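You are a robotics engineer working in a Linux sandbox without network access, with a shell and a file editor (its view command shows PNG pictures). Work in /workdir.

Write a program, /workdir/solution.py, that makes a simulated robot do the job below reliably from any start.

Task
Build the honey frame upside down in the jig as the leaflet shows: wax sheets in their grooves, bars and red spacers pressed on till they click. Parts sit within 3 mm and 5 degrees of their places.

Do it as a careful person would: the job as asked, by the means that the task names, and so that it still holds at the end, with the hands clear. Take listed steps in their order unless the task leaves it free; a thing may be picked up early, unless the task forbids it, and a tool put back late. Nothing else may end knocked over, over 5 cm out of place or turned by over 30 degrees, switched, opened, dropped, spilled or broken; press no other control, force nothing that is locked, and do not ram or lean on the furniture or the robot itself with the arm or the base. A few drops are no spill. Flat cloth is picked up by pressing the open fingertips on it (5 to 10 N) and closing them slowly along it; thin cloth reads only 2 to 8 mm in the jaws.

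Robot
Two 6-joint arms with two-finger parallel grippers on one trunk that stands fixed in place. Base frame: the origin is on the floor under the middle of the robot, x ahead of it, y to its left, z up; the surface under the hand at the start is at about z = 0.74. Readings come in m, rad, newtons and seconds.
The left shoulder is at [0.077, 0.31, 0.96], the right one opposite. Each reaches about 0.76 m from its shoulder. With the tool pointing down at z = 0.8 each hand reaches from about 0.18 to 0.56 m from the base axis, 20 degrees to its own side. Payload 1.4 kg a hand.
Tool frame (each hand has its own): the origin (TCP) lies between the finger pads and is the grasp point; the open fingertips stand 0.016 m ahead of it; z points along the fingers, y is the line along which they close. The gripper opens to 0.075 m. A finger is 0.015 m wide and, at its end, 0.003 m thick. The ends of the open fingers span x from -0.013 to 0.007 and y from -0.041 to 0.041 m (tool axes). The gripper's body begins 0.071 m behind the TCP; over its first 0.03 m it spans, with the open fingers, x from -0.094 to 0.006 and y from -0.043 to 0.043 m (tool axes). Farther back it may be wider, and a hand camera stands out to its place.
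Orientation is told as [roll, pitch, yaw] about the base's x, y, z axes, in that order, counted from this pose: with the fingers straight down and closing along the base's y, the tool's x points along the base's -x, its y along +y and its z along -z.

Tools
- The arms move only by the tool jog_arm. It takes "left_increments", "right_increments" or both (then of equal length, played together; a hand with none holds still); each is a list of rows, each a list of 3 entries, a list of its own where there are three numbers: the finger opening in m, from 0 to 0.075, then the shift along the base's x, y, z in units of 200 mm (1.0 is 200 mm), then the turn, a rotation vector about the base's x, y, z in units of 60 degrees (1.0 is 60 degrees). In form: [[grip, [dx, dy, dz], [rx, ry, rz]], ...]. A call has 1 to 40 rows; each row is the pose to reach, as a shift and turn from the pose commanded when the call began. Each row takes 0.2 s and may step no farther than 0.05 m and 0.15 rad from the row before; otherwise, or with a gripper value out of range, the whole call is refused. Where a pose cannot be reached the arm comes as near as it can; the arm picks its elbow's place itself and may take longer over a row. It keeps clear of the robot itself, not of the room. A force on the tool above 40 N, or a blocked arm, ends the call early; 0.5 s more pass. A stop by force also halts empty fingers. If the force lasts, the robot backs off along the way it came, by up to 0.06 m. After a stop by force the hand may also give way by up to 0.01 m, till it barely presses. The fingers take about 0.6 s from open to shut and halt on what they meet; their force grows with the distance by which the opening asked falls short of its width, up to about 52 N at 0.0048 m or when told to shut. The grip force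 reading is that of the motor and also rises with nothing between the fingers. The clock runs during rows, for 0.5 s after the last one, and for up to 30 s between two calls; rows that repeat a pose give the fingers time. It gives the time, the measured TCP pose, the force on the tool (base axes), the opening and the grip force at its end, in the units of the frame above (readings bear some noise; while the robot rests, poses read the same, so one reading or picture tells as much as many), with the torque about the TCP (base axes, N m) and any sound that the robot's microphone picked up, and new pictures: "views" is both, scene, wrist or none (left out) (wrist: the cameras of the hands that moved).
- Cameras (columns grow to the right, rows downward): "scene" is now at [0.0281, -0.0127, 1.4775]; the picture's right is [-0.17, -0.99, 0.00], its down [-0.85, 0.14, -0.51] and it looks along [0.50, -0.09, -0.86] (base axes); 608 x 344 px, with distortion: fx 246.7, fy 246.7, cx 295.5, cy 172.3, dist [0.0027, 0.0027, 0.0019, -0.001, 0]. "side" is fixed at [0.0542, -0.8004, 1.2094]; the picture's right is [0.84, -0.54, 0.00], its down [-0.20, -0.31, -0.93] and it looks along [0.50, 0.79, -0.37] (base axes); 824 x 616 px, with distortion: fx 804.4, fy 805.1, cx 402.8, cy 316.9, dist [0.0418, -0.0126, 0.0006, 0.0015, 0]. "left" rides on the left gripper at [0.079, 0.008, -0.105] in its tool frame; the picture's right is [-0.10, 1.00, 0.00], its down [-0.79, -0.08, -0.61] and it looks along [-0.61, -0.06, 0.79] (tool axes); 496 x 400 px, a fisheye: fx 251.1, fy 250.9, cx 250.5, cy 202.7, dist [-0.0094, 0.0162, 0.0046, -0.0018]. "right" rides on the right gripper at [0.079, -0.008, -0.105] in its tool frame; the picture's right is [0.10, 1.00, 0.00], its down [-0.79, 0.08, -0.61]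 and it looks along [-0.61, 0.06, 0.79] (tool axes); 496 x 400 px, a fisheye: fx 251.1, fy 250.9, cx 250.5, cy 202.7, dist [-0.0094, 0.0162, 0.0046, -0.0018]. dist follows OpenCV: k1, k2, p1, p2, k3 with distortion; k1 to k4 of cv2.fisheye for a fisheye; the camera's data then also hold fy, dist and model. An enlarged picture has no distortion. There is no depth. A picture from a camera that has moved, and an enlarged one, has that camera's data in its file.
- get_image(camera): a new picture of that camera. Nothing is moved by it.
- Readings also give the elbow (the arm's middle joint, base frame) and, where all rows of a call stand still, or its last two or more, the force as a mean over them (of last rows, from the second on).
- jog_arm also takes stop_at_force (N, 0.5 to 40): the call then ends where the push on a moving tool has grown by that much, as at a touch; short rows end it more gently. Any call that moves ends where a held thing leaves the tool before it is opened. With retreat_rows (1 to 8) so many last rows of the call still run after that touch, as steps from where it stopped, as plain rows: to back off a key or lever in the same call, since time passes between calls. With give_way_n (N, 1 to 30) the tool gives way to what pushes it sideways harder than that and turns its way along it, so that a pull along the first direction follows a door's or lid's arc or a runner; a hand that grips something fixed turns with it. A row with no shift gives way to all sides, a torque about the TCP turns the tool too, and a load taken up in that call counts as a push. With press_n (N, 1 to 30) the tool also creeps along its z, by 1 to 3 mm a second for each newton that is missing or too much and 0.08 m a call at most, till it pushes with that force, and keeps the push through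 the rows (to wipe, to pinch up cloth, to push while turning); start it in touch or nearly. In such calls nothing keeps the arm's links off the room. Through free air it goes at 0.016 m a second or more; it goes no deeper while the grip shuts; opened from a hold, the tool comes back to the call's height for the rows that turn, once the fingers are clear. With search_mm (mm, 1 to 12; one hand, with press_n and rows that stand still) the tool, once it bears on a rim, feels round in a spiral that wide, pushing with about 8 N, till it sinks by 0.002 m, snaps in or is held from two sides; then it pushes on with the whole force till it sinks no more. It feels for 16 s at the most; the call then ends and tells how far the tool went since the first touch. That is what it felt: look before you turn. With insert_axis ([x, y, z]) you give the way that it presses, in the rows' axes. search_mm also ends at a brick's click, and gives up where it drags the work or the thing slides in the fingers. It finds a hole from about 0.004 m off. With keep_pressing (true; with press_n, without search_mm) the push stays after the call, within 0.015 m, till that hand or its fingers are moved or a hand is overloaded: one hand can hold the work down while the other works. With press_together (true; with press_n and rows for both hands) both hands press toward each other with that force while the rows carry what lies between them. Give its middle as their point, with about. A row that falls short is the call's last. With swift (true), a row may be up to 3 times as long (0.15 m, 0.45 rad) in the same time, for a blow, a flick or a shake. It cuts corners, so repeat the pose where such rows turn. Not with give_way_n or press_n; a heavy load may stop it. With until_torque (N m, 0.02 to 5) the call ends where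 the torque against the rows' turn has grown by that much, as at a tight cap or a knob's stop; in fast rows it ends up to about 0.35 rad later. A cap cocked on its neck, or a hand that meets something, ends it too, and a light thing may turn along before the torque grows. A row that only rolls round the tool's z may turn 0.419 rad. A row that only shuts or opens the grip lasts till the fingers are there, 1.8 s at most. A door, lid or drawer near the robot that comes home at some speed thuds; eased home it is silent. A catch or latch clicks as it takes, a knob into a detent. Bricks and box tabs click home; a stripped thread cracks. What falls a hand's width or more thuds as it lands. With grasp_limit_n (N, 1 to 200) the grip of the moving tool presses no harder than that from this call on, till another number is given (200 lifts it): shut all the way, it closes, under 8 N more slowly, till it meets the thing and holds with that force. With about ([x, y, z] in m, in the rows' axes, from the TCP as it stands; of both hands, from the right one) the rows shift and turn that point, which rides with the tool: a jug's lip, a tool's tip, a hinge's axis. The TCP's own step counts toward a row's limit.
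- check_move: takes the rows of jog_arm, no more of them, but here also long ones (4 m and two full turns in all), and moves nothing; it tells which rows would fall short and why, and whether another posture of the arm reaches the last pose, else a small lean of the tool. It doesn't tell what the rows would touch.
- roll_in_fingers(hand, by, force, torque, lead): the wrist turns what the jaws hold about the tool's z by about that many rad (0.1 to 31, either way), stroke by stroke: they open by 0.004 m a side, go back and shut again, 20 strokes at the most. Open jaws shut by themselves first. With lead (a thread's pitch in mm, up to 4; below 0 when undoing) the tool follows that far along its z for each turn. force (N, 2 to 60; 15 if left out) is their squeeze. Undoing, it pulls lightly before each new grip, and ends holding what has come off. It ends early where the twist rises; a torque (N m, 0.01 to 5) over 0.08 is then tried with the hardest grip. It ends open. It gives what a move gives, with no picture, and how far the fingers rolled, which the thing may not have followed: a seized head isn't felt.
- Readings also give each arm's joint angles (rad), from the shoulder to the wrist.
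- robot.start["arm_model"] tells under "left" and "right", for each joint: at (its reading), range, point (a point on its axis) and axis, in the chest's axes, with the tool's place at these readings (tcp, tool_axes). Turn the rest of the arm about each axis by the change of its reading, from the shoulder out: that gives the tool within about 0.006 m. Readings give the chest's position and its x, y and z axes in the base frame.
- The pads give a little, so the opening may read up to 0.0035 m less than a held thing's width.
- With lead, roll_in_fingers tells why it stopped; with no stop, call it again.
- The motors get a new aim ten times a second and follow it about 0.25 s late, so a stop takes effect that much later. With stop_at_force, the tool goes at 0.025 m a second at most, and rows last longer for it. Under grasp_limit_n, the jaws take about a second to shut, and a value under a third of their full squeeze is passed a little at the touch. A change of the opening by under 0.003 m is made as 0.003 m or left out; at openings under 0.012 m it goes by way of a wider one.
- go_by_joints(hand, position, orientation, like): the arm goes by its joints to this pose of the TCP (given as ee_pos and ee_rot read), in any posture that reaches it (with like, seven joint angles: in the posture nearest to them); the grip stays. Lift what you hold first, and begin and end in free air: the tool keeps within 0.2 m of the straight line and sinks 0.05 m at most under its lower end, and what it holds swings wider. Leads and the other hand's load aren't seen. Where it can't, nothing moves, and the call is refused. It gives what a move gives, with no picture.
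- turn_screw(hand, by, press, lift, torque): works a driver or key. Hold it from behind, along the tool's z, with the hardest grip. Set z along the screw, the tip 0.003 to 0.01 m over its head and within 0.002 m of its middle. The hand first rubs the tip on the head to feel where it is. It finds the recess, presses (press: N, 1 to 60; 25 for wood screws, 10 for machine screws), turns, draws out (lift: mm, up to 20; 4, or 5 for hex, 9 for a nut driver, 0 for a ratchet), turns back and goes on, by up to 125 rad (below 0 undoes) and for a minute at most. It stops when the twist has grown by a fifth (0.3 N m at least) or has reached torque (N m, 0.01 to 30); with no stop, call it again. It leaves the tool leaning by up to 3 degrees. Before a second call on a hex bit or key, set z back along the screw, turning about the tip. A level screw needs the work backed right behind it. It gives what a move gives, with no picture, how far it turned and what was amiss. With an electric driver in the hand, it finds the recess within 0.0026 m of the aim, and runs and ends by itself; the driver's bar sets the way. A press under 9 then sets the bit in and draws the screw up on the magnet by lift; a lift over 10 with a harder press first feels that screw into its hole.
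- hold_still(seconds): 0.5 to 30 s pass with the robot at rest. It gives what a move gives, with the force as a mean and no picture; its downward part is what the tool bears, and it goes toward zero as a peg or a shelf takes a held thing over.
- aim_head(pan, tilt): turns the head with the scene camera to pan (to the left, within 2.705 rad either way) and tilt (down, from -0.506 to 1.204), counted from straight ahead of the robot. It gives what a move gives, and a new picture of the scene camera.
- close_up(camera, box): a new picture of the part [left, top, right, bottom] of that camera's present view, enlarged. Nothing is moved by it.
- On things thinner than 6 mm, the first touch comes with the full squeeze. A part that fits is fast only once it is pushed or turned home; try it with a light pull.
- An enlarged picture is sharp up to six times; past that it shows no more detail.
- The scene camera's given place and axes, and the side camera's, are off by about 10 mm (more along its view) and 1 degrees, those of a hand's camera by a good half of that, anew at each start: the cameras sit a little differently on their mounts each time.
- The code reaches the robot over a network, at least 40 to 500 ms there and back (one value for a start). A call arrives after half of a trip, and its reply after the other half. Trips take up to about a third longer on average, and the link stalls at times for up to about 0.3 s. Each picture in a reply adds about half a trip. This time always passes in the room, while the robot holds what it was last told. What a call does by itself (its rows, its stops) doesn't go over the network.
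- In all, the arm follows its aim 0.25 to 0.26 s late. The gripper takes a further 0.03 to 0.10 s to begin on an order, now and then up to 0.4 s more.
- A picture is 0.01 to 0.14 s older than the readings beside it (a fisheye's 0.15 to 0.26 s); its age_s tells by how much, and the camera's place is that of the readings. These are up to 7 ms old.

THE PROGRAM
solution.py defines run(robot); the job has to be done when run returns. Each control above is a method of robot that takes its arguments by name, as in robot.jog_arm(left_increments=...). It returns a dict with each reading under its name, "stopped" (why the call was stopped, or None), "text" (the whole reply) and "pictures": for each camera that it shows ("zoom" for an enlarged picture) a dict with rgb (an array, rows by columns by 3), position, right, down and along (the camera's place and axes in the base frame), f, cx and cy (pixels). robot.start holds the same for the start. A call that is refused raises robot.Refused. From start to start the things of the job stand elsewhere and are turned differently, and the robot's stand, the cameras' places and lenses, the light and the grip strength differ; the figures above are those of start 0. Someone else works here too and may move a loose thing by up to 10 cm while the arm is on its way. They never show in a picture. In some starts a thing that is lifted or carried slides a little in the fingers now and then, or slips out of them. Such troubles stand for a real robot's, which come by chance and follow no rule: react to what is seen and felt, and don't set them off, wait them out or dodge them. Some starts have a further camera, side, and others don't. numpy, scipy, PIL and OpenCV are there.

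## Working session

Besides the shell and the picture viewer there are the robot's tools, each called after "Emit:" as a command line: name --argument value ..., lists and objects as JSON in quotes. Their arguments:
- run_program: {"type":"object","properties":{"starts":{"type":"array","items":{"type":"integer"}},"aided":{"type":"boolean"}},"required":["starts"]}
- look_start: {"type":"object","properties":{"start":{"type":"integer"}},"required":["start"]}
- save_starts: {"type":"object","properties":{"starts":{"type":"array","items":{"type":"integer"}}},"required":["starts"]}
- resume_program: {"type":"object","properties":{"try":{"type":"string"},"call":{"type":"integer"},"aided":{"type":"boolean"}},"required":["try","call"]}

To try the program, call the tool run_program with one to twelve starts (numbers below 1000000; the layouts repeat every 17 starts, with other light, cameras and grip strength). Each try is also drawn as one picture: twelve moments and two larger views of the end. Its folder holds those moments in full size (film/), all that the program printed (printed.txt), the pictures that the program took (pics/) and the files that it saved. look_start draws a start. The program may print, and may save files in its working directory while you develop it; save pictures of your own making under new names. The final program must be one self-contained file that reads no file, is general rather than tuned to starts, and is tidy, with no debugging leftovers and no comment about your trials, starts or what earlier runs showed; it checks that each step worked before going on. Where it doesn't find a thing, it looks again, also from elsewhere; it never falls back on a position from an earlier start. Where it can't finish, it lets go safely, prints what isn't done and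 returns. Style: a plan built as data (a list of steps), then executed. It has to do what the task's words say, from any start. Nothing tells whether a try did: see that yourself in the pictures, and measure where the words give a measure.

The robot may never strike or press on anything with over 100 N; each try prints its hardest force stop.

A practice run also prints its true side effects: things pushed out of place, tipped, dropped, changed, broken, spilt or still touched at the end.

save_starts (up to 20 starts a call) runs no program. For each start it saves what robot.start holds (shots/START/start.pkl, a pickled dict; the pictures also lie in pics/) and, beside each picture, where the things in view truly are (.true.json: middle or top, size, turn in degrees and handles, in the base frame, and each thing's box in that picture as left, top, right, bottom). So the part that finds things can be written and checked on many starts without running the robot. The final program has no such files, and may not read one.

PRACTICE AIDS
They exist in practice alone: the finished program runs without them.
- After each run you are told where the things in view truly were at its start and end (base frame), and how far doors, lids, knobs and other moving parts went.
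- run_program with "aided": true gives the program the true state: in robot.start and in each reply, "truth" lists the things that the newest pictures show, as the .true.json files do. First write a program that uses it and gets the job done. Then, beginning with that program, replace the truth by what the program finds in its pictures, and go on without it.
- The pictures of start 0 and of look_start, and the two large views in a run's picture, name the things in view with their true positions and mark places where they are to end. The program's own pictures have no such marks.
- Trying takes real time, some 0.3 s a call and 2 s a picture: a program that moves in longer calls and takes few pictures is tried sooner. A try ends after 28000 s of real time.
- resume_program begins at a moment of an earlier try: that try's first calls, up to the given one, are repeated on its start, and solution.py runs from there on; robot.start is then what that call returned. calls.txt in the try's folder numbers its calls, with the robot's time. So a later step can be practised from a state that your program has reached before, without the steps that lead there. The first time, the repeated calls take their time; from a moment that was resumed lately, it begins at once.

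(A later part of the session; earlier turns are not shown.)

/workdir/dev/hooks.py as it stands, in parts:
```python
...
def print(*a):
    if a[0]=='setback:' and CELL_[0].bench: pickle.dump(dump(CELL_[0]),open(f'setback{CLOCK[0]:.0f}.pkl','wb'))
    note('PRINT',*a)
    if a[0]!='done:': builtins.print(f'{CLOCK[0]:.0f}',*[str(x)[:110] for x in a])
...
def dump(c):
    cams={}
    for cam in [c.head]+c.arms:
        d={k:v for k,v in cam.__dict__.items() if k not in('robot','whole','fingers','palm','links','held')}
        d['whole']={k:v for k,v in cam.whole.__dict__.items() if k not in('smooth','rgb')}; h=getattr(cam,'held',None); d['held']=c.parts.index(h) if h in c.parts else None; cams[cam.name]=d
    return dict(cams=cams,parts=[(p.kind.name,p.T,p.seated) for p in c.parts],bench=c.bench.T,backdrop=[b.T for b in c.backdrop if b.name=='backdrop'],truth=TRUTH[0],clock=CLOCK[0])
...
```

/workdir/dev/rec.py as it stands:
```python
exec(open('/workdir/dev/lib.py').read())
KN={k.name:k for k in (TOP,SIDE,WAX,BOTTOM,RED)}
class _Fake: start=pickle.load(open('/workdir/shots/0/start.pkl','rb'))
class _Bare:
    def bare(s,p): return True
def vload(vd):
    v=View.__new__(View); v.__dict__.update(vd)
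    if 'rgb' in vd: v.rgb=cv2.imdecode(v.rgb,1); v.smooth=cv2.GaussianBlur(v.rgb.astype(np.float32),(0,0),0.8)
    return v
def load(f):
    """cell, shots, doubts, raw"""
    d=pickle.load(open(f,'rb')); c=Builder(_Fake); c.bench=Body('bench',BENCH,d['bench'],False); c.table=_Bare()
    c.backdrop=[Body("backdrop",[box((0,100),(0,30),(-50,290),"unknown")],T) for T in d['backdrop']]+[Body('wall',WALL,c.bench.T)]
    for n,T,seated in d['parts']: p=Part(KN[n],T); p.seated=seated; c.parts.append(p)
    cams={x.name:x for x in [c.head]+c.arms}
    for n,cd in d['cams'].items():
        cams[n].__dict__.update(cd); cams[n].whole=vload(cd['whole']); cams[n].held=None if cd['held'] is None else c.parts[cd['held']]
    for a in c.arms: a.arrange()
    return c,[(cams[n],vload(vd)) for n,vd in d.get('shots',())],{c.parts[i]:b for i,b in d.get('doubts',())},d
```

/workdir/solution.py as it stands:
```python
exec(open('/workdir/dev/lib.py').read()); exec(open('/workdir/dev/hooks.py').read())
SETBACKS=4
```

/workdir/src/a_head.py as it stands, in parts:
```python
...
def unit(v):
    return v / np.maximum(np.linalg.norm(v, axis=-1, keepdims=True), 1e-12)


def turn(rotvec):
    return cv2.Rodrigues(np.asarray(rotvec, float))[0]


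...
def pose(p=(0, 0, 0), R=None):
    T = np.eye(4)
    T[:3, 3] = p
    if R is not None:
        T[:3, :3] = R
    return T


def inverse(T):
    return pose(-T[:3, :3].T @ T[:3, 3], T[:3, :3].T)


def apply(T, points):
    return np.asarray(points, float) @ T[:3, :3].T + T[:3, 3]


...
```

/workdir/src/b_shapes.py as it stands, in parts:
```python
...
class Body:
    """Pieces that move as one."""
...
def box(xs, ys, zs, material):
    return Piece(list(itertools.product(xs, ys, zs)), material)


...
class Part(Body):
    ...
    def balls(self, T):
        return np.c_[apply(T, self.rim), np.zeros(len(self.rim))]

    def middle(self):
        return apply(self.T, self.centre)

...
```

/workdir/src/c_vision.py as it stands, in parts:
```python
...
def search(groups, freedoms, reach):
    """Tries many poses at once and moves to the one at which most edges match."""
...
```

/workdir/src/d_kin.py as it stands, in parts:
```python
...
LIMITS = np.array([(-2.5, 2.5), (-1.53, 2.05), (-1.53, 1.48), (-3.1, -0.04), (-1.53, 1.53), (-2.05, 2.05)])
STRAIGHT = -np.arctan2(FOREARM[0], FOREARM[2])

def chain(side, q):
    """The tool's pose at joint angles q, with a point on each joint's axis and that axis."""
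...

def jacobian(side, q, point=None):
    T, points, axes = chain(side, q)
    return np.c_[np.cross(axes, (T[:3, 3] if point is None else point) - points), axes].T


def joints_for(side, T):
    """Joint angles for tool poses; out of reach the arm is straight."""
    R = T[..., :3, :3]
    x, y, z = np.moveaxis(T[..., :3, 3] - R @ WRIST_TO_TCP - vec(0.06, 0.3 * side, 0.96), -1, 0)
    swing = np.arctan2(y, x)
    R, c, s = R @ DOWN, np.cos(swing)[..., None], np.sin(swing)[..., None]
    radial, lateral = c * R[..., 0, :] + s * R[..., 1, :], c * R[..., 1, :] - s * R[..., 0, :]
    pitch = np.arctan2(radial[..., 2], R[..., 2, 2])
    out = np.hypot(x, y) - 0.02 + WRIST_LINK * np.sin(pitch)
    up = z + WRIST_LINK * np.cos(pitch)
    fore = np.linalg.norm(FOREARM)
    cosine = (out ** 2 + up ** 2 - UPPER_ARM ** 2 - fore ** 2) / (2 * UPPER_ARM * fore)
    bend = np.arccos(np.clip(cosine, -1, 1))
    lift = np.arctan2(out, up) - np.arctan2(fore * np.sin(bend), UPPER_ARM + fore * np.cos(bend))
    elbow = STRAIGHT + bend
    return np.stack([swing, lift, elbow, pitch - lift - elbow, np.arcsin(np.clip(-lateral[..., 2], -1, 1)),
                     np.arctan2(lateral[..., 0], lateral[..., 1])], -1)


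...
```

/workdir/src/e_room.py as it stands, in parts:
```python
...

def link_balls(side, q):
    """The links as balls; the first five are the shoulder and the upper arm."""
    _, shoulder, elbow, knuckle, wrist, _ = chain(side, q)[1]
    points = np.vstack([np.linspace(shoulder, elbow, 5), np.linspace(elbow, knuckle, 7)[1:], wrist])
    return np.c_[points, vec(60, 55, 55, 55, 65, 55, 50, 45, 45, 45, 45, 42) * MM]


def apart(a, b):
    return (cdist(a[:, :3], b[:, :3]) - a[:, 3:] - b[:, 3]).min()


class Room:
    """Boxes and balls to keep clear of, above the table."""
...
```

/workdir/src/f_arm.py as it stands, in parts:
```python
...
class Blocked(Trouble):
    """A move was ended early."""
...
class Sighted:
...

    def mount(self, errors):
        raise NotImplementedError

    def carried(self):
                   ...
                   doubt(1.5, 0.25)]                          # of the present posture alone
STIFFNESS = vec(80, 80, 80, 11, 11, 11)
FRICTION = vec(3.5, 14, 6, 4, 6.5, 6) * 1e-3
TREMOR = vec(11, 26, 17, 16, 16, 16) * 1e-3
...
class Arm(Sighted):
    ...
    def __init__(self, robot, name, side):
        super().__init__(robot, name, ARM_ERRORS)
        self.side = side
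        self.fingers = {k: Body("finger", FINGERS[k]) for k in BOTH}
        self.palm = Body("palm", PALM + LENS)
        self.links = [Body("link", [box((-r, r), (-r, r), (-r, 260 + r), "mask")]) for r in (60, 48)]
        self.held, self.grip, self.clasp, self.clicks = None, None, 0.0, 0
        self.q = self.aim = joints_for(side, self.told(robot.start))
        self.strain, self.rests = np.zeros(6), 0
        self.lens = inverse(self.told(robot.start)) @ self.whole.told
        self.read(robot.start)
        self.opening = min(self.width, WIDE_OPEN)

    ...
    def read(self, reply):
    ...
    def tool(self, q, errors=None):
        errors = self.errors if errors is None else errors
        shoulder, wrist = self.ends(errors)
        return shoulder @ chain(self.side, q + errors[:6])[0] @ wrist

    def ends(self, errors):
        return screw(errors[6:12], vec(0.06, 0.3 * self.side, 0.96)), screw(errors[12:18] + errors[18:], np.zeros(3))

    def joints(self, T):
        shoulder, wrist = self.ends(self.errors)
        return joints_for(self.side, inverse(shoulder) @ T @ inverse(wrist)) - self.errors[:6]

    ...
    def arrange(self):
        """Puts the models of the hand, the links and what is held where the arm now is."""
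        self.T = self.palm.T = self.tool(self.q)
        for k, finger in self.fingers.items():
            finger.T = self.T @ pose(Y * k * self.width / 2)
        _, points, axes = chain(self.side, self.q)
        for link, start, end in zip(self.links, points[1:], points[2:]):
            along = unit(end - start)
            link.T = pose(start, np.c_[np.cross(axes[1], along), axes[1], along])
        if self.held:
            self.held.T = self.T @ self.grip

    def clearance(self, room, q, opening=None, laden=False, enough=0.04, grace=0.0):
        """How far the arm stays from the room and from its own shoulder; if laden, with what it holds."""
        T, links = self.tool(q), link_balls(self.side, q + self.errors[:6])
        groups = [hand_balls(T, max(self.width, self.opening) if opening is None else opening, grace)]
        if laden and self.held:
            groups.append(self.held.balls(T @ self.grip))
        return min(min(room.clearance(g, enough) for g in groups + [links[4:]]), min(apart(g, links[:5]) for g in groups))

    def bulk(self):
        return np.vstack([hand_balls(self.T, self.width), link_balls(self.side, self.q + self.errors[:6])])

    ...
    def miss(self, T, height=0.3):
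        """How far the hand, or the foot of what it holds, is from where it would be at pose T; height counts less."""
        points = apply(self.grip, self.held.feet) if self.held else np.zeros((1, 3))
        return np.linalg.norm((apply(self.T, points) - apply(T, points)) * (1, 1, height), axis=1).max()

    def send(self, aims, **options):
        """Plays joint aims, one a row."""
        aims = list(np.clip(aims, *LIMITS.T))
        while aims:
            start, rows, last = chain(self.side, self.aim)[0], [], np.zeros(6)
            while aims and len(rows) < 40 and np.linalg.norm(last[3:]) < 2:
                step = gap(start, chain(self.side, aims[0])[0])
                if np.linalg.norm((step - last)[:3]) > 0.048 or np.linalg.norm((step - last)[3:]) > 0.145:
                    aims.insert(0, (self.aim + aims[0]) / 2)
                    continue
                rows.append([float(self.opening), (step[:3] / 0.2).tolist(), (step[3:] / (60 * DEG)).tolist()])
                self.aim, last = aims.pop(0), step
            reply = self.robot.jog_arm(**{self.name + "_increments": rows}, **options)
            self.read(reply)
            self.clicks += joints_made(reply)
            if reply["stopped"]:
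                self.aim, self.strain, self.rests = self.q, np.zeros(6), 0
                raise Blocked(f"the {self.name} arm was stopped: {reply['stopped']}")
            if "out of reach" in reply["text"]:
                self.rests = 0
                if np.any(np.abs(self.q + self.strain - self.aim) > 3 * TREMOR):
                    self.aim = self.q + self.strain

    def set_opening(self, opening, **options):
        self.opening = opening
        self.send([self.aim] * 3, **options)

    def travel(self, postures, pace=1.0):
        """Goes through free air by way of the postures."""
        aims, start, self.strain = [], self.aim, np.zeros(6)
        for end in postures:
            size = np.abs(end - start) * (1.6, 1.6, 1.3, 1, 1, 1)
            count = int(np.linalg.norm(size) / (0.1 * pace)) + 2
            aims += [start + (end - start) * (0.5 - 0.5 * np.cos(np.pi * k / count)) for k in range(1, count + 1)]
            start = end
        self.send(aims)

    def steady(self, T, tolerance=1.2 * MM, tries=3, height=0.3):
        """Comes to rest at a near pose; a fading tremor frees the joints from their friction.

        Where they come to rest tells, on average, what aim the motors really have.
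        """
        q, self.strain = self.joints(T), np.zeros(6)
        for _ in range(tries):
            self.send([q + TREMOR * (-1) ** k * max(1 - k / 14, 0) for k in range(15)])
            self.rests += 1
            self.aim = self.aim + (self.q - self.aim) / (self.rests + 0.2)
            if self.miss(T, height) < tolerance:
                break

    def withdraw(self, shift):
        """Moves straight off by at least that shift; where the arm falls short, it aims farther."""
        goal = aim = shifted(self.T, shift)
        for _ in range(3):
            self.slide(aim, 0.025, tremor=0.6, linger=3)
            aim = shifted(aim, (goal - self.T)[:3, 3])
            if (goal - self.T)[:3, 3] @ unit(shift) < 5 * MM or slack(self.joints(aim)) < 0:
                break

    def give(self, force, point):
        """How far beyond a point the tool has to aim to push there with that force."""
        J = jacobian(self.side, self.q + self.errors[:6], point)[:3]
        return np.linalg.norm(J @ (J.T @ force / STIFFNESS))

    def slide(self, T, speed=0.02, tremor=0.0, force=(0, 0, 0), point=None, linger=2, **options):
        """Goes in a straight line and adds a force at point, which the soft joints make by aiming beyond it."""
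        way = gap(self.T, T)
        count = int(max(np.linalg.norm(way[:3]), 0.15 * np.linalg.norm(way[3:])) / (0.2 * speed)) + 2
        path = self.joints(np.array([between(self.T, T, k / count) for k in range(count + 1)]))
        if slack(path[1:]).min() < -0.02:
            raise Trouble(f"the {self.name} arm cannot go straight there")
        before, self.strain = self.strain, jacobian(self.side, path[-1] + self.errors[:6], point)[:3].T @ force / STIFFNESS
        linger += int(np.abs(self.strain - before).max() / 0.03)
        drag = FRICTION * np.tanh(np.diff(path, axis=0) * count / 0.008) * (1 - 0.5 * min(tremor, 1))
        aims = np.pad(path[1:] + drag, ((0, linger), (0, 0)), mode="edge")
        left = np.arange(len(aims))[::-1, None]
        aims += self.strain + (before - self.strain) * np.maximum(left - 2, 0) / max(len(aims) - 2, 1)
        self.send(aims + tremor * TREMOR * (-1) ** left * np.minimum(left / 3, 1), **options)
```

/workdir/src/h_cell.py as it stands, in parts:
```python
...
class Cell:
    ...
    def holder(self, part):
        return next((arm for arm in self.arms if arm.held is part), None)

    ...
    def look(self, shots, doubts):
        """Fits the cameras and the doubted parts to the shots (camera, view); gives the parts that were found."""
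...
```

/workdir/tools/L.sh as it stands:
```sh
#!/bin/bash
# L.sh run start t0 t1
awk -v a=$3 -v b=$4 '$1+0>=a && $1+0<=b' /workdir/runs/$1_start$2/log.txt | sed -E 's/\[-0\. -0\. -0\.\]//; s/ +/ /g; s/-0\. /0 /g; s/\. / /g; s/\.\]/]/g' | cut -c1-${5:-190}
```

```bash
cd /workdir; grep -h "heard\|PRINT\|press done\|### press" runs/025_start11/log.txt | cut -c1-110 | head -48; grep -B4 -A2 "heard: pop" runs/025_start11/log.txt | cut -c1-150 | head -50
```

```text
 119.7 PRINT done: lay the top bar in the jig, groove up
 212.9 == press done clicks 0 TRUE [0. -173. 91.] yaw -90.0 tilt 0 est [-0. -174.1 91.3]
 217.4 ### press side bar [0. 0. 0.] r0.02@[0,0,80] w9 t5 k0
 255.7    >> heard: snap
 258.5 == press done clicks 1 TRUE [2. -175. 91.] yaw -90.0 tilt 3 est [2.5 -175.8 88.9]
 264.8 PRINT done: press on the right side bar
 340.4 == press done clicks 1 TRUE [0. 0. 91.] yaw -90.0 tilt 0 est [0.2 0.1 92.6]
 344.8 ### press side bar [0. 0. 0.] r0.04@[0,0,80] w9 t10 k0
 375.6    >> heard: snap
 378.4 == press done clicks 2 TRUE [0. -1. 91.] yaw -90.0 tilt 0 est [-0.8 1.1 91.6]
 384.6 PRINT done: press on the middle side bar
 421.5 PRINT setback: the side bar is not seen where it should be
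 516.5    >> heard: snap
 518.3 == press done clicks 3 TRUE [-1. 173. 91.] yaw -90.0 tilt 1 est [-1.9 174. 90.7]
 524.6 PRINT done: press on the left side bar
 616.3 PRINT done: slide the left wax sheet into its grooves
 701.1 PRINT done: slide the right wax sheet into its grooves
 791.9 == press done clicks 3 TRUE [0. -4. 157.] yaw -90.0 tilt 2 est [0.8 -0.7 157.2]
 796.1 ### press bottom bar [0. 0. 0.] r0.31@[0,20,4] w10 t20 k0
 833.4 == press done clicks 3 TRUE [0. -4. 156.] yaw -90.0 tilt 0 est [0.4 -3. 156.4]
 837.5 ### press bottom bar [0. -173. 0.] r0.27@[0,-154,7] w10 t10 k0
 873.0 == press done clicks 3 TRUE [0. -4. 155.] yaw -90.0 tilt 1 est [-0.3 -3.6 155.9]
 877.1 ### press bottom bar [0. 173. 0.] l0.39@[0,154,4] w10 t30 k1
 906.1 == press done clicks 3 TRUE [0. -4. 155.] yaw -90.0 tilt 0 est [-1.2 -3.1 157.1]
 910.2 ### press bottom bar [0. 0. 0.] r0.31@[0,20,4] w10 t20 k0
 956.9 == press done clicks 3 TRUE [1. -3. 159.] yaw -90.0 tilt 0 est [1.2 -2.3 158.3]
 960.9 ### press bottom bar [0. -173. 0.] r0.26@[0,-154,8] w10 t10 k0
 997.8 == press done clicks 3 TRUE [0. -3. 156.] yaw -90.0 tilt 0 est [-0.1 -2.8 157. ]
1002.0 ### press bottom bar [0. 173. 0.] l0.40@[0,154,4] w10 t30 k0
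1036.9 == press done clicks 3 TRUE [1. -3. 159.] yaw -90.0 tilt 0 est [0.7 -2.2 160. ]
1041.2 ### press side bar [0. 0. 0.] r0.04@[0,0,100] w22 t10 k0
1087.8 == press done clicks 3 TRUE [-1. -1. 90.] yaw -90.0 tilt 0 est [0.1 1.7 91.1]
1093.0 ### press side bar [0. 0. 0.] r0.04@[0,0,100] w22 t10 k0
1125.5 == press done clicks 3 TRUE [0. -174. 90.] yaw -90.0 tilt 0 est [-0.7 -174.5 90.3]
1130.7 ### press side bar [0. 0. 0.] l0.11@[0,0,80] w22 t20 k0
1167.2 == press done clicks 3 TRUE [-1. 173. 91.] yaw -90.0 tilt 0 est [-0.4 173.2 92.8]
1173.0 PRINT done: press on the bottom bar
1245.1 == press done clicks 3 TRUE [0. 190. 29.] yaw -90.0 tilt 1 est [-0.9 189. 29.6]
1249.3 ### press spacer [0. 0. 10.] l0.31@[0,0,12] w37 t50 k0
1273.3 == press done clicks 3 TRUE [0. 191. 29.] yaw -90.0 tilt 0 est [-0.3 189.7 29.2]
1277.6 ### press spacer [0. 0. 10.] l0.31@[0,0,12] w37 t50 k0
1314.0 == press done clicks 3 TRUE [1. 191. 29.] yaw -90.0 tilt 0 est [0.1 191.3 29.9]
1318.0 ### press side bar [0. 0. 0.] l0.11@[0,0,80] w22 t20 k0
1353.0 == press done clicks 3 TRUE [0. 174. 91.] yaw -90.0 tilt 0 est [0.1 174.5 92.7]
1359.1 ### press side bar [0. 0. 0.] r0.04@[0,0,80] w22 t10 k0
1405.8 == press done clicks 3 TRUE [0. 0. 90.] yaw -90.0 tilt 0 est [0.3 -0. 91.6]
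1412.1 ### press bottom bar [0. 0. 0.] r0.32@[0,-20,4] w10 t10 k0
1441.0 == press done clicks 3 TRUE [0. -3. 156.] yaw -90.0 tilt 0 est [0.6 -2.2 158.1]
1653.5 v076 l:0.72/172 d1.5 s:0.00/0 d0.0 | spacer 0.89 0.98/41 [-88.1 -3.2 0. 0. 0. -0.1] mv3.7 f3 t0.3
1653.5 ##### spacer SEAT [0. -189.3 20.  0.  0.  0. ] r0.60@[0,0,12] w37 t35 k0 t0.8
1664.5   travel l 2 [0.59 -0.04 0.22 -0.18 -0. 0.01] [-10. 9. -10. 0. 12. 8.] w33.2 F[0. -1.9 -1.5]
1677.5    >> the right forearm leant on something, up to 6 N
1677.5    >> heard: pop
1677.5   travel r 4 [0.08 0.6 0.62 -1.3 0.65 -1.68] [1. -44. -23. -32. -12. 5.] w59.1 F[-2.5 0.5 4.3]
1677.5 v077 r:0.72/80 d2.6 s:0.55/80 d12.5 | spacer 0.73 0.82/59 [-88.2 -3.3 0. 0. 0. -0.5] mv0.1 f8 t0.4
```

```bash
cd /workdir; tools/L.sh 025 11 195 258 150; tools/L.sh 025 11 775 792 150;  tools/L.sh 025 11 1235 1246 150; grep -h "heard\|PRINT\|press done\|### press" runs/025_start11/log.txt | cut -c1-110 | tail -22
```

```text
 195.1 steady r [0.8 0.2 0.1 -0.1 0.1 0 ] miss0.7 w8.4 F[-0.4 0.5 1.8] 5s
 195.1 v017 l:0.88/121 d0.2 r:0.64/195 d0.6 s:0.75/84 d0.4 | side bar 0.43 0.60/52 [0.6 -177.7 41.6 -4.2 0.1 -0.2] mv1.0 f7 t0.6
 198.4 part [-0.7 -175.6 33.2 -4 0.2 0.2] w8.4 F[-0.2 -0.3 -1.5]
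 200.8 part [-1.5 -172.6 29.5 -3.9 0.4 -0.2] [0 0.7 -1 ] w8.4 F[-0.6 -1.7 2.6]
 203.6 part [-0.7 -174.3 21.7 -0.3 0.1 -0.2] w8.4 F[0 -0.4 -1.3]
 205.6 part [-0.1 -173 21.1 -0.2 -0.1 -0.1] w8.4 F[-0.4 -0.2 -0.6]
 207.5 part [-0.1 -174.3 21.2 -0.2 0 -0.2] w8.4 F[-1 1.1 0.8]
 207.5 == put done TRUE [0 -173 91] yaw -91.0 tilt 0 est [-0.1 -174.1 91.2]
 210.0 part [-1.8 -173.5 19 -0.3 0.5 -0.3] [0 0 -7] w8.4 F[2.1 0.1 5.1] lag 0.059 0.20
 212.9 part [0 -174.4 21.3 -0.2 0 -0.3] w8.4 F[-0.5 0.2 -0.3]
 212.9 == press done clicks 0 TRUE [0 -173 91] yaw -90.0 tilt 0 est [0 -174.1 91.3]
 214.3 jaws r 22 w22.4 F[-0.3 0 -0.8] 0.0
 217.4 slide r [1.5 0.8 3.6 -0.2 -0.8 -0.1] miss2.0 w22.4 F[0.9 -0.1 3.5]
 217.4 == let_go done TRUE [3 -176 91] yaw -90.0 tilt 4 est [0 -174.1 91.3]
 217.4 ### press side bar [0 0 0] r0.02@[0,0,80] w9 t5 k0
 228.7 travel r 3 [-0.02 0.6 -0.35 -0.36 0.04 0.03] [-2 -21 21 -12 4 3] w31.3 F[-7.6 0.1 -1.9]
 228.7 v018 r:0.64/239 d1.3 s:0.73/196 d4.0 | side bar 0.22 0.50/165 [-0.8 -172 19.1 3 2.4 0.2] mv2.1 f6 t0.4
 233.1 steady r [-0.4 0.8 1.6 -0.1 0.1 0.1] miss1.0 w31.3 F[-2 0.8 -1.3] 4s
 237.4 slide r [-0.5 0.3 1.3 0.1 0.3 0.1] miss0.7 w31.3 F[-0.9 0.5 1.7]
 248.4 steady r [0.7 0.7 1.1 0.1 0 0.1] miss1.1 w31.3 F[-1.8 -0.3 -0.3] 11s
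 250.4 jaws r 0 w8.4 F[-0.8 -0.2 -0.3] 40.8
 250.4 == grasp done TRUE [2 -175 91] yaw -89.0 tilt 3 est [2.1 -175.7 89 ]
 252.3 part [-0.7 -172.5 17.7 2.6 2.6 0.3] [0 0 -7] w8.4 F[-0.5 -0.2 5.5] lag 0.018 0.04
 253.9 part [-1.1 -173.4 16.5 2.6 2.7 0.2] [0 0 -13] w8.4 F[3 -0.9 11 ] lag 0.031 0.06
 255.7 >> heard: snap
 255.7 part [-0.9 -174.3 15.2 2.5 2.6 0.1] [0 0 -17] w8.4 F[3.4 0.6 15.5] lag 0.040 0.09
 775.9 part [-1.4 -1.8 157 -0.2 0.4 0 ] w9.2 F[-6.3 -1.3 -1.2]
 778.4 part [0.1 -1 150.7 -0.1 0 0.1] w9.2 F[-2.1 0.2 -0.1]
 778.4 == put done TRUE [0 -4 155] yaw -90.0 tilt 3 est [0.1 -1 155.6]
 780.2 part [-0.7 -1.5 149.4 -0.3 0.4 -0.1] [0 0 -7] w9.2 F[0.6 0.3 7.7] lag 0.029 0.09
 782.0 part [-2.3 -2.2 148.3 -0.6 0.8 0 ] [0 0 -13] w9.2 F[1.8 2.4 11.9] lag 0.050 0.16
 784.1 part [-2.9 -2.8 147.6 -0.7 0.8 -0.1] [0 0 -17] w9.2 F[2.8 1.3 15.8] lag 0.065 0.21
 786.1 part [-3.9 -3.8 146.6 -0.7 1.1 -0.1] [0 0 -21] w9.2 F[-1.1 0.3 19.3] lag 0.079 0.26
 788.3 part [-5.9 -4.4 144.4 -1 1.6 -0.1] [0 0 -25] w9.2 F[0.5 1.1 21.7] lag 0.091 0.31
 791.9 part [0.8 -0.7 152.3 0.1 0 0.2] w9.2 F[-3.4 -0.7 -1.9]
 791.9 == press done clicks 3 TRUE [0 -4 157] yaw -90.0 tilt 2 est [0.8 -0.7 157.2]
1235.4 part [-0.8 189.3 21.2 0.1 -0.1 0 ] w36.2 F[-2 1.4 0.9]
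1235.4 == put done TRUE [1 190 29] yaw -91.0 tilt 1 est [-0.8 189.3 28.6]
1237.2 part [-1.6 191.2 19.2 0.3 0.6 0.6] [0 0 -7] w36.2 F[-1.2 0.1 6.9] lag 0.039 0.13
1239.2 part [-4.6 190.6 17.3 0.6 1 0.7] [0 0 -13] w36.2 F[2.7 -0.6 8.7] lag 0.069 0.23
1241.6 part [-4.6 192.6 16.2 0.9 1.7 1.1] [0 0 -17] w36.2 F[0.7 -0.5 13.2] lag 0.090 0.30
1245.1 part [-0.9 189 22.2 0 0 0.3] w36.2 F[-2.3 0.4 -1.3]
1245.1 == press done clicks 3 TRUE [0 190 29] yaw -90.0 tilt 1 est [-0.9 189 29.6]
1783.4 == press done clicks 4 TRUE [0. -190. 28.] yaw 89.0 tilt 0 est [-0.7 -190.3 28.5]
1787.2 ### press spacer [0. 0. 10.] r0.58@[0,0,12] w37 t35 k0
1813.2 == press done clicks 4 TRUE [0. -190. 28.] yaw 88.0 tilt 0 est [-0.9 -189.9 28.6]
1817.5 ### press spacer [0. 0. 10.] r0.55@[0,0,13] w37 t35 k0
1844.3 == press done clicks 4 TRUE [0. -190. 28.] yaw 88.0 tilt 0 est [-0.5 -190.8 28.2]
1848.6 ### press side bar [0. 0. 0.] r0.03@[0,0,80] w22 t10 k0
1891.5 == press done clicks 4 TRUE [-1. -173. 90.] yaw -90.0 tilt 0 est [0.5 -173.9 91.9]
1897.8 ### press side bar [0. 0. 0.] r0.04@[0,0,80] w22 t10 k0
1939.6 == press done clicks 4 TRUE [0. 0. 90.] yaw -90.0 tilt 0 est [-0.4 0. 92. ]
1945.5 ### press bottom bar [0. 0. 0.] r0.31@[0,-20,4] w10 t10 k0
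1963.0    >> heard: snap, pop
1970.9    >> heard: snap
1970.9 == press done clicks 5 TRUE [0. 0. 155.] yaw -90.0 tilt 0 est [-0.3 -1.9 158.5]
1975.2 ### press bottom bar [0. -173. 0.] r0.26@[0,-154,8] w10 t10 k0
2008.0 == press done clicks 5 TRUE [0. 0. 155.] yaw -90.0 tilt 0 est [-0.6 0.2 157.8]
2012.1 ### press bottom bar [0. 173. 0.] l0.41@[0,154,8] w10 t30 k0
2043.5 == press done clicks 5 TRUE [-1. 0. 155.] yaw -90.0 tilt 0 est [0.1 -1. 157.6]
2047.9 ### press side bar [0. 0. 0.] l0.11@[0,0,80] w22 t20 k0
2083.2 == press done clicks 5 TRUE [0. 173. 90.] yaw -90.0 tilt 0 est [-0.2 173.4 91.9]
2089.1 ### press spacer [0. 0. 10.] l0.31@[0,0,12] w37 t50 k0
2112.9 == press done clicks 5 TRUE [-1. 191. 29.] yaw -90.0 tilt 0 est [0.1 191.4 30.1]
2117.0 PRINT done: press on the right spacer
```

```bash
cd /workdir; cat > /tmp/a.py <<'E'
import glob,re,collections
S=collections.defaultdict(list); N=collections.defaultdict(list)
for f in sorted(glob.glob('/workdir/runs/02[0-5]_start*/log.txt')):
    L=open(f).read().split('\n'); kind=None; tag=f.split('/')[-2].replace('_start','/')
    for i,l in enumerate(L):
        m=re.search(r'###+ (?:press )?(side bar|bottom bar|spacer)',l)
        if m: kind=m.group(1)
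        if 'heard: snap' in l:
            m=re.search(r'\[ ?-?0\. +-?0\. +-(\d+)\.\].*F\[(.*?)\] lag (\S+)',L[i+1])
            if m: S[kind].append(f"{tag}:{m.group(1)}({float(m.group(2).split()[2]):.0f})")
        if 'was stopped' in l or 'blocked' in l.lower(): print(tag,l[:150],'|',L[i-1][-40:])
for k,v in S.items(): print(k,' '.join(v))
E
python3 /tmp/a.py; grep -rh -i "blocked" runs/01*/log.txt | cut -c1-200 | head -5
```

```text
020/2  224.2    >> stopped in row 9 (left hand): the arm was blocked; the commanded pose is now the measured one |  224.2    >> stops so far: 1
021/0   97.4 PRINT setback: the right arm was stopped: stopped in row 9 (right hand): the held thing left the tool; the commanded pose is now the measured o | e commanded pose is now the measured one
021/0  269.1    >> stopped in row 9 (left hand): the arm was blocked; the commanded pose is now the measured one | 3.] w8.5 F[1.1 -3.3 12.7] lag 0.110 0.31
021/10  290.9    >> stopped in row 8 (left hand): the arm was blocked; the commanded pose is now the measured one | 7.] w21.5 F[-3.9 3.3 4.8] lag 0.070 0.20
021/11  213.3    >> stopped in row 10 (right hand): the arm was blocked; the commanded pose is now the measured one |  213.3    >> heard: snap
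021/3  243.7    >> stopped in row 10 (left hand): the arm was blocked; the commanded pose is now the measured one |  243.7    >> heard: snap
021/6  198.9 PRINT setback: the left arm was stopped: stopped in row 3 (left hand): the held thing left the tool; the commanded pose is now the measured one | e commanded pose is now the measured one
024/0  231.2    >> stopped in row 9 (left hand): the arm was blocked; the commanded pose is now the measured one |  231.2    >> heard: snap
024/1  343.4    >> stopped in row 12 (left hand): the arm was blocked; the commanded pose is now the measured one |  343.4    >> heard: snap
024/14  221.1    >> stopped in row 10 (right hand): the arm was blocked; the commanded pose is now the measured one | . -7.] w8.4 F[0. 0.4 4. ] lag 0.057 0.20
024/6   87.4 PRINT setback: the left arm was stopped: stopped in row 9 (left hand): the held thing left the tool; the commanded pose is now the measured one | e commanded pose is now the measured one
side bar 021/11:13(12) 021/3:17(15) 021/3:17(16) 021/5:17(15) 021/5:17(12) 021/5:17(13) 021/9:13(12) 021/9:13(14) 021/9:17(13) 024/14:17(13) 025/10:17(12) 025/10:21(16) 025/10:17(15) 025/11:17(16) 025/11:17(13) 025/12:17(13) 025/12:17(15) 025/15:17(14) 025/15:17(15) 025/15:17(14) 025/3:17(14) 025/3:17(13) 025/4:21(17) 025/4:17(14) 025/6:17(13) 025/6:17(14) 025/6:17(13)
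bottom bar 021/5:21(16) 021/5:21(18) 025/10:21(18) 025/11:21(17) 025/12:21(18) 025/15:21(18) 025/3:21(19) 025/4:25(20) 025/6:21(18)
spacer 021/5:21(16) 021/5:21(16) 021/9:21(18) 021/9:21(16) 025/10:21(18) 025/10:21(16) 025/10:21(17) 025/10:21(16) 025/11:21(16) 025/12:17(12) 025/12:17(14) 025/15:13(10) 025/15:21(16) 025/3:21(16) 025/4:17(15)
 207.6    >> stopped in row 9 (left hand): the arm was blocked; the commanded pose is now the measured one
```

```bash
cd /workdir; cat runs/0*/log.txt | grep ">>" | sed -E 's/^ *[0-9.]+ +>> //; s/[-0-9.]+/N/g; s/left|right/S/g' | cut -c1-170 | sort | uniq -c | sort -rn | head -20; cp -r src /tmp/src_bak_1430; tail -n 2 runs/025_start*/log.txt | grep END; ls -la --time-style=full-iso runs/025_start11/{solution.py,film.png,log.txt} runs/025_start11/v001.jpg
```

```text
    267 stops so far: N
     72 heard: snap
     36 the S forearm leant on something, up to N N
     18 S hand out of reach, approached as far as the arm can: row N (row N: joint N at its end (N is at the shoulder); short by N m and N rad)
      9 stopped in row N (S hand): the arm was blocked; the commanded pose is now the measured one
      7 heard: pop
      3 stopped in row N (S hand): the held thing S the tool; the commanded pose is now the measured one
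      2 heard: snap, pop
      2 S hand out of reach, approached as far as the arm can: row N (row N: the arm would meet the robot's body; short by N m and N rad)
      1 stops so far: N, the hardest at N N
      1 stopped in row N (S hand): the force on the tool passed its limit at N N (the readings are from after the stop); the commanded pose is now the measured one
      1 heard: thud
      1 S hand out of reach, approached as far as the arm can: row N (row N: the arm would meet the other arm; short by N m and N rad)
1094.7 END cpu 71
2128.9 END cpu 146
1240.5 END cpu 160
1257.7 END cpu 85
1056.1 END cpu 293
1167.4 END cpu 47
1176.8 END cpu 143
 558.9 END cpu 26
-rw-r--r-- 1 agent agent 1392784 1970-01-01 00:00:00.000000000 +0000 runs/025_start11/film.png
-rw-r--r-- 1 agent agent   71859 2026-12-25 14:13:30.359177167 +0000 runs/025_start11/log.txt
-rw-r--r-- 1 agent agent      96 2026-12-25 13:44:38.572586610 +0000 runs/025_start11/solution.py
-rw-r--r-- 1 agent agent   58244 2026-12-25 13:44:43.060415360 +0000 runs/025_start11/v001.jpg
```

```bash
cd /workdir; python3 - <<'E'
import re
def sub(f,a,b,n=1):
    s=open(f).read(); assert s.count(a)>=1,(f,a); open(f,'w').write(s.replace(a,b) if n==0 else s.replace(a,b,n))
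# ---- links
sub('src/d_kin.py','''def jacobian(''','''def link_poses(side, q):
    """The poses of the upper arm, the forearm and the wrist."""
    _, shoulder, elbow, _, wrist, _ = chain(side, q)[1]
    return [pose(p, turn(Z * q[0]) @ turn(Y * angle)) for p, angle in zip((shoulder, elbow, wrist), np.cumsum(q[1:4]))]


def jacobian(''')
sub('src/d_kin.py','''def joints_for(''','''def softness(side, q, point):
    """How far (m) the tool has to aim beyond a point for each newton with which it is to push down there."""
    J = jacobian(side, q, point)[:3]
    return np.linalg.norm(jacobian(side, q)[:3] @ (J[2] / STIFFNESS))


def joints_for(''')
sub('src/d_kin.py','''STRAIGHT =''','''STIFFNESS = vec(80, 80, 80, 11, 11, 11)    # N m / rad
LEAD = 0.112                               # the farthest that the tool may aim ahead of where it is
STRAIGHT =''')
sub('src/f_arm.py','''STIFFNESS = vec(80, 80, 80, 11, 11, 11)\n''','')
s=open('src/e_room.py').read()
a=s.index('def link_balls'); b=s.index('def apart')
s=s[:a]+'''LINK_BALLS = [np.array(balls) * MM for balls in (
    [(0, 0, z, r) for z, r in ((0, 60), (66, 55), (132, 55), (198, 55), (264, 65))],
    [(25, 0, 50, 60), (70, 0, 60, 50), (115, 0, 60, 46), (160, 0, 60, 45), (205, 0, 60, 44), (245, 0, 60, 42)],
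    [(0, 0, 0, 42), (0, 0, 37, 40), (60, 0, 0, 38), (79, 0, 0, 38), (55, 0, 22, 36), (79, 0, 20, 36)])]


def link_balls(side, q):
    """The links as balls; the first five are the upper arm and the first eleven cannot turn with the wrist."""
    return np.vstack([np.c_[apply(T, balls[:, :3]), balls[:, 3]] for T, balls in zip(link_poses(side, q), LINK_BALLS)])


'''.replace("the first five are the upper arm and the first eleven cannot turn with the wrist","the first five are the upper arm")+s[b:]
open('src/e_room.py','w').write(s)
sub('src/b_shapes.py','''
BENCH =''','''LINKS = [[box((-60, 60), (-60, 60), (-60, 325), "mask")],
         [box((-55, 75), (-58, 58), (-50, 115), "mask"), box((75, 290), (-45, 45), (12, 108), "mask")],
         [box((-40, 108), (-38, 38), (-38, 58), "mask")]]

BENCH =''')
sub('src/f_arm.py','''[Body("link", [box((-r, r), (-r, r), (-r, 260 + r), "mask")]) for r in (60, 48)]''','''[Body("link", pieces) for pieces in LINKS]''')
sub('src/f_arm.py','''        _, points, axes = chain(self.side, self.q)
        for link, start, end in zip(self.links, points[1:], points[2:]):
            along = unit(end - start)
            link.T = pose(start, np.c_[np.cross(axes[1], along), axes[1], along])
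''','''        for link, T in zip(self.links, self.placed_links(self.q)):
            link.T = T
''')
sub('src/f_arm.py','''    def mount(self, errors):
        return self.tool(self.q, errors)
''','''    def placed_links(self, q):
        return self.ends(self.errors)[0] @ link_poses(self.side, q + self.errors[:6])

    def mount(self, errors):
        return self.tool(self.q, errors)
''')
s=open('src/e_room.py').read()
s=s.replace('def link_balls(side, q):','def link_balls(poses):').replace('zip(link_poses(side, q), LINK_BALLS)','zip(poses, LINK_BALLS)')
open('src/e_room.py','w').write(s)
sub('src/f_arm.py','link_balls(self.side, q + self.errors[:6])','link_balls(self.placed_links(q))')
sub('src/f_arm.py','link_balls(self.side, self.q + self.errors[:6])','link_balls(self.placed_links(self.q))')
# ---- steady with a local sag
sub('src/f_arm.py','''        self.strain, self.rests = np.zeros(6), 0
        self.lens =''','''        self.strain, self.sag, self.rests, self.leaning = np.zeros(6), np.zeros(6), 0, False
        self.lens =''')
sub('src/f_arm.py','''                self.aim, self.strain, self.rests = self.q, np.zeros(6), 0
                raise Blocked(f"the {self.name} arm was stopped: {reply['stopped']}")
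''','''                self.aim, self.strain, self.sag, self.rests = self.q, np.zeros(6), np.zeros(6), 0
                raise Blocked(f"the {self.name} arm was stopped: {reply['stopped']}")
''')
sub('src/f_arm.py','''                    self.aim = self.q + self.strain
''','''                    self.aim = self.q + self.strain
            leant, self.leaning = self.leaning, "leant on" in reply["text"]
            if self.leaning and not leant:
                raise Blocked(f"the {self.name} arm has met something")
''')
sub('src/f_arm.py','''        aims, start, self.strain = [], self.aim, np.zeros(6)''','''        aims, start, self.strain, self.sag = [], self.aim, np.zeros(6), np.zeros(6)''')
s=open('src/f_arm.py').read()
a=s.index('    def steady'); b=s.index('    def withdraw')
s=s[:a]+'''    def steady(self, T, tolerance=1.2 * MM, tries=3, height=0.3):
        """Comes to rest at a near pose; a fading tremor frees the joints from their friction.

        Where they come to rest tells what aim the motors really have, and how they sag in this posture.
        """
        q, self.strain = self.joints(T), np.zeros(6)
        for _ in range(tries):
            self.send([q + self.sag + TREMOR * (-1) ** k * max(1 - k / 14, 0) for k in range(15)])
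            self.rests += 1
            off = np.clip(self.q - q, -TREMOR, TREMOR) if self.rests > 2 else self.q - q
            lasting = (off - self.sag) / (self.rests + 0.2)
            self.aim = self.aim + lasting
            self.sag = np.clip(self.sag + lasting - max(0.5, 1 / (self.rests + 0.2)) * off, -TREMOR, TREMOR)
            if self.miss(T, height) < tolerance:
                break

'''+s[b:]
a=s.index('    def give'); b=s.index('    def slide')
s=s[:a]+'''    def might(self, q, point):
        """The hardest that the arm can push down at a point in posture q."""
        return LEAD / softness(self.side, q + self.errors[:6], point)

'''+s[b:]
s=s.replace('aims = np.pad(path[1:] + drag,','aims = np.pad(path[1:] + drag + self.sag,')
open('src/f_arm.py','w').write(s)
E
cat > /tmp/a.py <<'E'
exec(open('/workdir/dev/rec.py').read())
for f,n in (('025_start15/v047.pkl',0),('025_start11/v077.pkl',1),('025_start4/v061.pkl',1)):
    c,sh,db,raw=load('/workdir/runs/'+f); a=c.arms[n]
    room=Room([c.bench]+[p for p in c.parts if p.seated])
    print('link clr',np.array([room.clearance(b[None],0.2) for b in link_balls(a.placed_links(a.q))])[9:]*1e3)
for f,n in (('025_start11/v064.pkl',0),('025_start11/v063.pkl',0),('025_start11/v017.pkl',1),('025_start11/v062.pkl',0)):
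    c,sh,db,raw=load('/workdir/runs/'+f); a=c.arms[n]; p=list(db)[0]
    print(p.name,7*softness(a.side,a.q+a.errors[:6],apply(p.T,(0,0,0))))
E
python3 /tmp/a.py
```

```text
link clr [108.38  71.83  20.1   43.89 -13.19 -11.75  11.12   9.66]
link clr [111.59  75.85  30.93  50.75 -14.68 -15.79   9.58   5.93]
link clr [108.68  78.41  22.25  49.16   0.21  -1.39  23.96  20.58]
spacer 0.0408768184055297
spacer 0.041113589600911916
side bar 0.061651944828339134
spacer 0.04094888933404217
```

```bash
cd /workdir; cat > /tmp/ed.py <<'E'
def sub(f,a,b,n=1):
    s=open(f).read(); assert s.count(a)>=1,(f,a); open(f,'w').write(s.replace(a,b) if n==0 else s.replace(a,b,n))
def cut(f,a,b,new):
    s=open(f).read(); i=s.index(a); j=s.index(b,i+1) if b else len(s); open(f,'w').write(s[:i]+new+s[j:])
E
cat > dev/bench.py <<'E'
# replays recorded looks and compares the fitted parts with the truth
exec(open('/workdir/dev/rec.py').read())
KINDS={'frame spacer':RED,'grooved top bar':TOP,'side bar':SIDE,'thin bottom bar':BOTTOM,'wax foundation sheet':WAX}
def terr(c,raw,p):
    th=[t for t in (raw['truth'] or []) if KINDS.get(t['name']) is p.kind]
    if not th: return None
    y0=round((c.bench.T[1,3]+0.03)/0.05)*0.05-0.03; m=apply(inverse(c.bench.T),p.middle())
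    t=min(th,key=lambda t:np.linalg.norm(np.array(t['centre'])-(0.465,y0,.74)-m))
    R=(inverse(c.bench.T)@p.T)[:3,:3]; yaw=np.degrees(np.arctan2(R[1,0],R[0,0]))
    return np.r_[(m-(np.array(t['centre'])-(0.465,y0,.74)))*1e3,(yaw-t['yaw']+180)%180-90,np.degrees(np.arccos(min(R[2,2],1)))-t['tilt']]
def one(f):
    c,sh,db,raw=load(f); t=time.process_time(); eyes=[cam.eye() for cam,_ in sh]
    found=c.look(sh,db); t=time.process_time()-t
    return [(f.split('runs/')[1][:-4],p.name,'held' if c.holder(p) else 'loose',(found[p] if isinstance(found,dict) else 1) if p in found else 0,terr(c,raw,p),t,[np.linalg.norm(gap(e,cam.eye())[:3])*1e3 for e,(cam,_) in zip(eyes,sh)]) for p in db]
if __name__=='__main__':
    from multiprocessing import Pool
    fs=sorted(f for pat in sys.argv[2:] for f in glob.glob(f'/workdir/runs/{pat}/v*.pkl'))
    R=[r for rs in Pool(2).map(one,fs,4) for r in rs]; pickle.dump(R,open(sys.argv[1],'wb'))
    print(len(R),'looks, mean time',round(np.mean([r[5] for r in R]),2))
    for k in KINDS.values():
        for h in ('loose','held'):
            E=np.array([r[4] for r in R if r[1]==k.name and r[2]==h and r[3] and r[4] is not None])
            if len(E): print(f'{k.name:11s}{h:6s}{len(E):4d} med',np.median(E,0).round(1),'p90',np.percentile(np.abs(E),90,axis=0).round(1))
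    for r in R:
        if not r[3] or (r[4] is not None and (np.linalg.norm(r[4][:3])>4.5 or abs(r[4][3])>5)): print(r[0],r[1],r[2],round(r[3],2),None if r[4] is None else r[4].round(1),np.round(r[6]))
E
export OMP_NUM_THREADS=1 OPENBLAS_NUM_THREADS=1; time python3 dev/bench.py /tmp/b0.pkl '025_start*' | cut -c1-130
```

```text
530 looks, mean time 0.52
spacer     loose   60 med [-0.2  0.2  0.4 -0.1  0. ] p90 [2.3 1.4 0.4 0.7 0.6]
spacer     held    69 med [-0.3  0.2  0.3 -0.3 -0.1] p90 [ 1.8  1.1  2.3  1.9 14.2]
top bar    loose   48 med [ 0.  -0.1  0.4  0.   0.4] p90 [0.7 0.7 0.7 0.5 0.8]
top bar    held    49 med [  0.7 -14.6   0.3   0.   -0.1] p90 [ 1.5 17.9  0.9  0.4  0.9]
side bar   loose   63 med [ 0.  -0.1  0.3 -0.1  0.2] p90 [0.7 0.6 1.6 0.5 0.5]
side bar   held    80 med [ 0.1  0.1  0.3 -0.1 -0. ] p90 [0.8 0.7 0.8 1.  0.6]
bottom bar loose   61 med [ 0.1  0.   0.3 -0.1  0.5] p90 [1.2 2.5 2.1 0.7 1.2]
bottom bar held    22 med [ 0.1  0.7  0.4 -0.  -0.2] p90 [0.7 3.5 0.8 0.3 2.5]
wax sheet  loose   31 med [ 0.5 -0.7  0.  -0.2 -0. ] p90 [1.6 1.4 0.4 0.5 0.6]
wax sheet  held    42 med [ 0.1 -0.2  0.2  0.   0.1] p90 [1.2 1.4 0.9 0.7 0.5]
025_start11/v004 bottom bar loose 1 [ 2.4 -4.2 -2.2 -1.1  1.3] [25.]
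025_start11/v005 bottom bar loose 1 [ 2.2 -4.1 -2.1 -1.1  1.2] [1.]
025_start11/v027 side bar held 0 [ 0.3  1.2  6.3  0.6 -0.3] [0. 0.]
025_start11/v046 bottom bar held 1 [-0.9  6.6  0.3  0.  -2.9] [2. 0.]
025_start12/v026 side bar held 0 [ 0.5  0.4 -0.   0.1  0.3] [0. 0.]
025_start12/v052 spacer loose 1 [-11.6   3.4   0.4 -88.3   0. ] [4. 0.]
025_start12/v053 spacer loose 1 [-10.8   2.7   0.4 -90.    0. ] [2.]
025_start12/v054 spacer loose 1 [-10.6   2.6   0.4  89.8   0. ] [1. 0.]
025_start12/v055 spacer loose 1 [-11.5   2.6   0.4  89.8   0. ] [0.]
025_start12/v056 spacer loose 1 [-11.2   2.3   0.4 -88.6   0. ] [3. 0.]
025_start12/v057 spacer loose 0 [-27.2   4.3   0.4 -87.6   0. ] [0.]
025_start15/v058 spacer loose 1 [-11.7  -1.8   0.4  -0.5   0. ] [13.  0.]
025_start6/v063 spacer held 1 [ 4.8  2.5 -8.8 -0.4 14.5] [ 7. 27.]
025_start6/v073 spacer held 1 [ -1.9   0.6   4.6  -1.3 -13.6] [1. 0.]
025_start8/v007 bottom bar loose 1 [-4.   1.3 -1.7 -0.4  1.2] [9.]
025_start8/v010 top bar held 1 [  1.7 -15.4  -0.6  -0.2   0.7] [ 5. 21.  4.]
025_start8/v011 top bar held 1 [  1.  -15.2  -0.2  -0.4  -0.9] [0. 5. 3.]
025_start8/v012 top bar held 1 [  0.5 -15.   -0.3   0.    0.7] [2. 4. 1.]
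025_start8/v013 top bar held 1 [  1.5 -16.3  -0.4   0.2  -0.8] [1. 2. 0.]
025_start8/v014 top bar held 1 [  2.3 -15.7   0.2  -0.1  -0.8] [1. 3. 1.]
025_start8/v015 top bar held 1 [  0.7 -15.4   0.   -0.1  -0.4] [0. 3. 0.]
025_start8/v016 top bar held 1 [  1.3 -15.9  -0.7   0.1  -0.3] [1. 4. 0.]
025_start8/v017 top bar held 1 [  1.  -16.7   0.5   0.4  -0.6] [0. 2. 0.]
025_start8/v018 top bar held 1 [  1.5 -16.6  -1.1  -0.1   0.3] [1. 3. 0.]
025_start8/v019 top bar held 1 [  1.6 -16.1  -0.5   0.1   0.4] [1. 2. 0.]
025_start8/v020 top bar held 1 [  1.3 -17.4  -0.5   0.   -0.1] [1. 2. 3.]
025_start8/v021 top bar held 1 [  1.3 -17.   -0.5  -0.   -0.1] [0. 1. 1.]
025_start8/v022 top bar held 1 [  1.1 -16.7  -0.9   0.   -0.2] [1. 2. 3.]
025_start8/v023 top bar held 1 [  0.7 -17.5   0.    0.1  -0.5] [1. 1. 1.]
025_start8/v024 top bar held 1 [  0.7 -16.1  -0.2  -0.   -0.6] [0. 2. 0.]
025_start8/v025 top bar held 1 [  0.7 -17.    0.1   0.2   0.6] [0. 1. 0.]
025_start8/v026 top bar held 1 [  0.7 -17.9  -1.2  -0.1   0.8] [1. 3. 0.]
025_start8/v027 top bar held 1 [  0.7 -18.1  -0.3   0.1   0.4] [1. 1. 1.]
025_start8/v028 top bar held 1 [  1.1 -18.5  -0.3  -0.1   0.5] [1. 2. 0.]
025_start8/v029 top bar held 1 [  0.9 -17.3   0.1   0.   -0.4] [0. 1. 1.]
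025_start8/v030 top bar held 0 [  1.6 -16.8   0.3   0.3  -1.7] [0. 0. 0.]
025_start8/v031 top bar held 1 [  0.8 -18.5   0.3   0.4  -0.8] [0. 1. 1.]
025_start8/v032 top bar held 1 [  1.4 -15.9  -0.6   0.2  -0.6] [0. 1. 2.]
025_start8/v033 top bar held 1 [  1.4 -14.6  -0.2   0.    0.2] [0. 1. 1.]
025_start8/v034 top bar held 1 [  0.9 -17.9  -0.5   0.2   0.5] [0. 2. 2.]
025_start8/v035 top bar held 1 [  1.5 -18.7   0.1   0.3   0.2] [0. 0. 0.]
025_start8/v036 top bar held 0 [  2.  -17.6   1.   -0.   -1.8] [0. 0. 0.]
real	3m21.886s
user	4m48.622s
sys	0m3.510s
```

```bash
cd /workdir; python3 - <<'E'
import cv2,numpy as np
ims=[cv2.imread(f'runs/025_start{s}/v{k:03d}.jpg') for s,k in ((8,10),(11,46),(15,58),(11,27))]
w=max(i.shape[1] for i in ims)
print([i.shape for i in ims])
cv2.imwrite('/tmp/o.png',np.vstack([np.pad(i,((0,0),(0,w-i.shape[1]),(0,0))) for i in ims[:3]]))
E
grep -h "v046\|v047\|v048\|v044\|v045" runs/025_start11/log.txt | cut -c1-170;  grep -h "v057\|v058\|v059" runs/025_start15/log.txt | cut -c1-170
```

```text
[(496, 1600, 3), (496, 1104, 3), (496, 1104, 3), (496, 1104, 3)]
 701.1 v044 l:0.74/247 d1.3 r:0.69/151 d2.0 s:0.70/229 d0.4 | wax sheet 0.30 0.39/56 [-0. -86.9 32.5 0.2 0.2 179.8] mv0.5 f7 t0.7
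 713.8 v045 r:0.84/131 d1.4 s:0.71/112 d0.3 | bottom bar 0.66 0.75/30 [140.3 3.9 10.2 -0.5 -0.8 -0.2] mv3.8 f4 t0.4
 740.4 v046 r:0.92/79 d2.4 s:0.71/101 d0.1 | bottom bar 0.43 0.82/21 [139.8 5.6 29.6 -0.6 -9.4 -0. ] mv2.6 f6 t0.4
 763.8 v047 l:0.74/192 d2.4 r:0.79/110 d0.4 s:0.72/196 d0.3 | bottom bar 0.71 0.78/41 [2.3 -5.5 172.5 -0.4 0. -0.1] mv2.8 f5 t0.7
 772.3 v048 l:0.72/196 d0.7 r:0.77/125 d1.0 s:0.78/189 d0.4 | bottom bar 0.76 0.83/40 [-0.6 0.3 166.2 -0.2 0.1 -0.1] mv0.8 f5 t0.7
1011.0 v057 r:0.81/168 d1.1 l:0.69/181 d1.6 s:0.71/91 d1.5 | spacer 0.88 0.93/62 [-0.2 190.4 20.2 -1.  0. -179.6] mv1.1 f5 t0.5
1060.1 v058 l:0.51/2 d1.0 s:0.75/127 d0.4 | spacer 0.80 0.91/40 [191.3 252.1 0. 0. 0. 53.7] mv0.4 f3 t0.2
1086.1 v059 l:0.20/2 d0.5 s:0.74/92 d0.7 | spacer 0.55 0.75/29 [193.7 252.9 22.2 -0.2 -0.3 54.1] mv3.5 f3 t0.2
```

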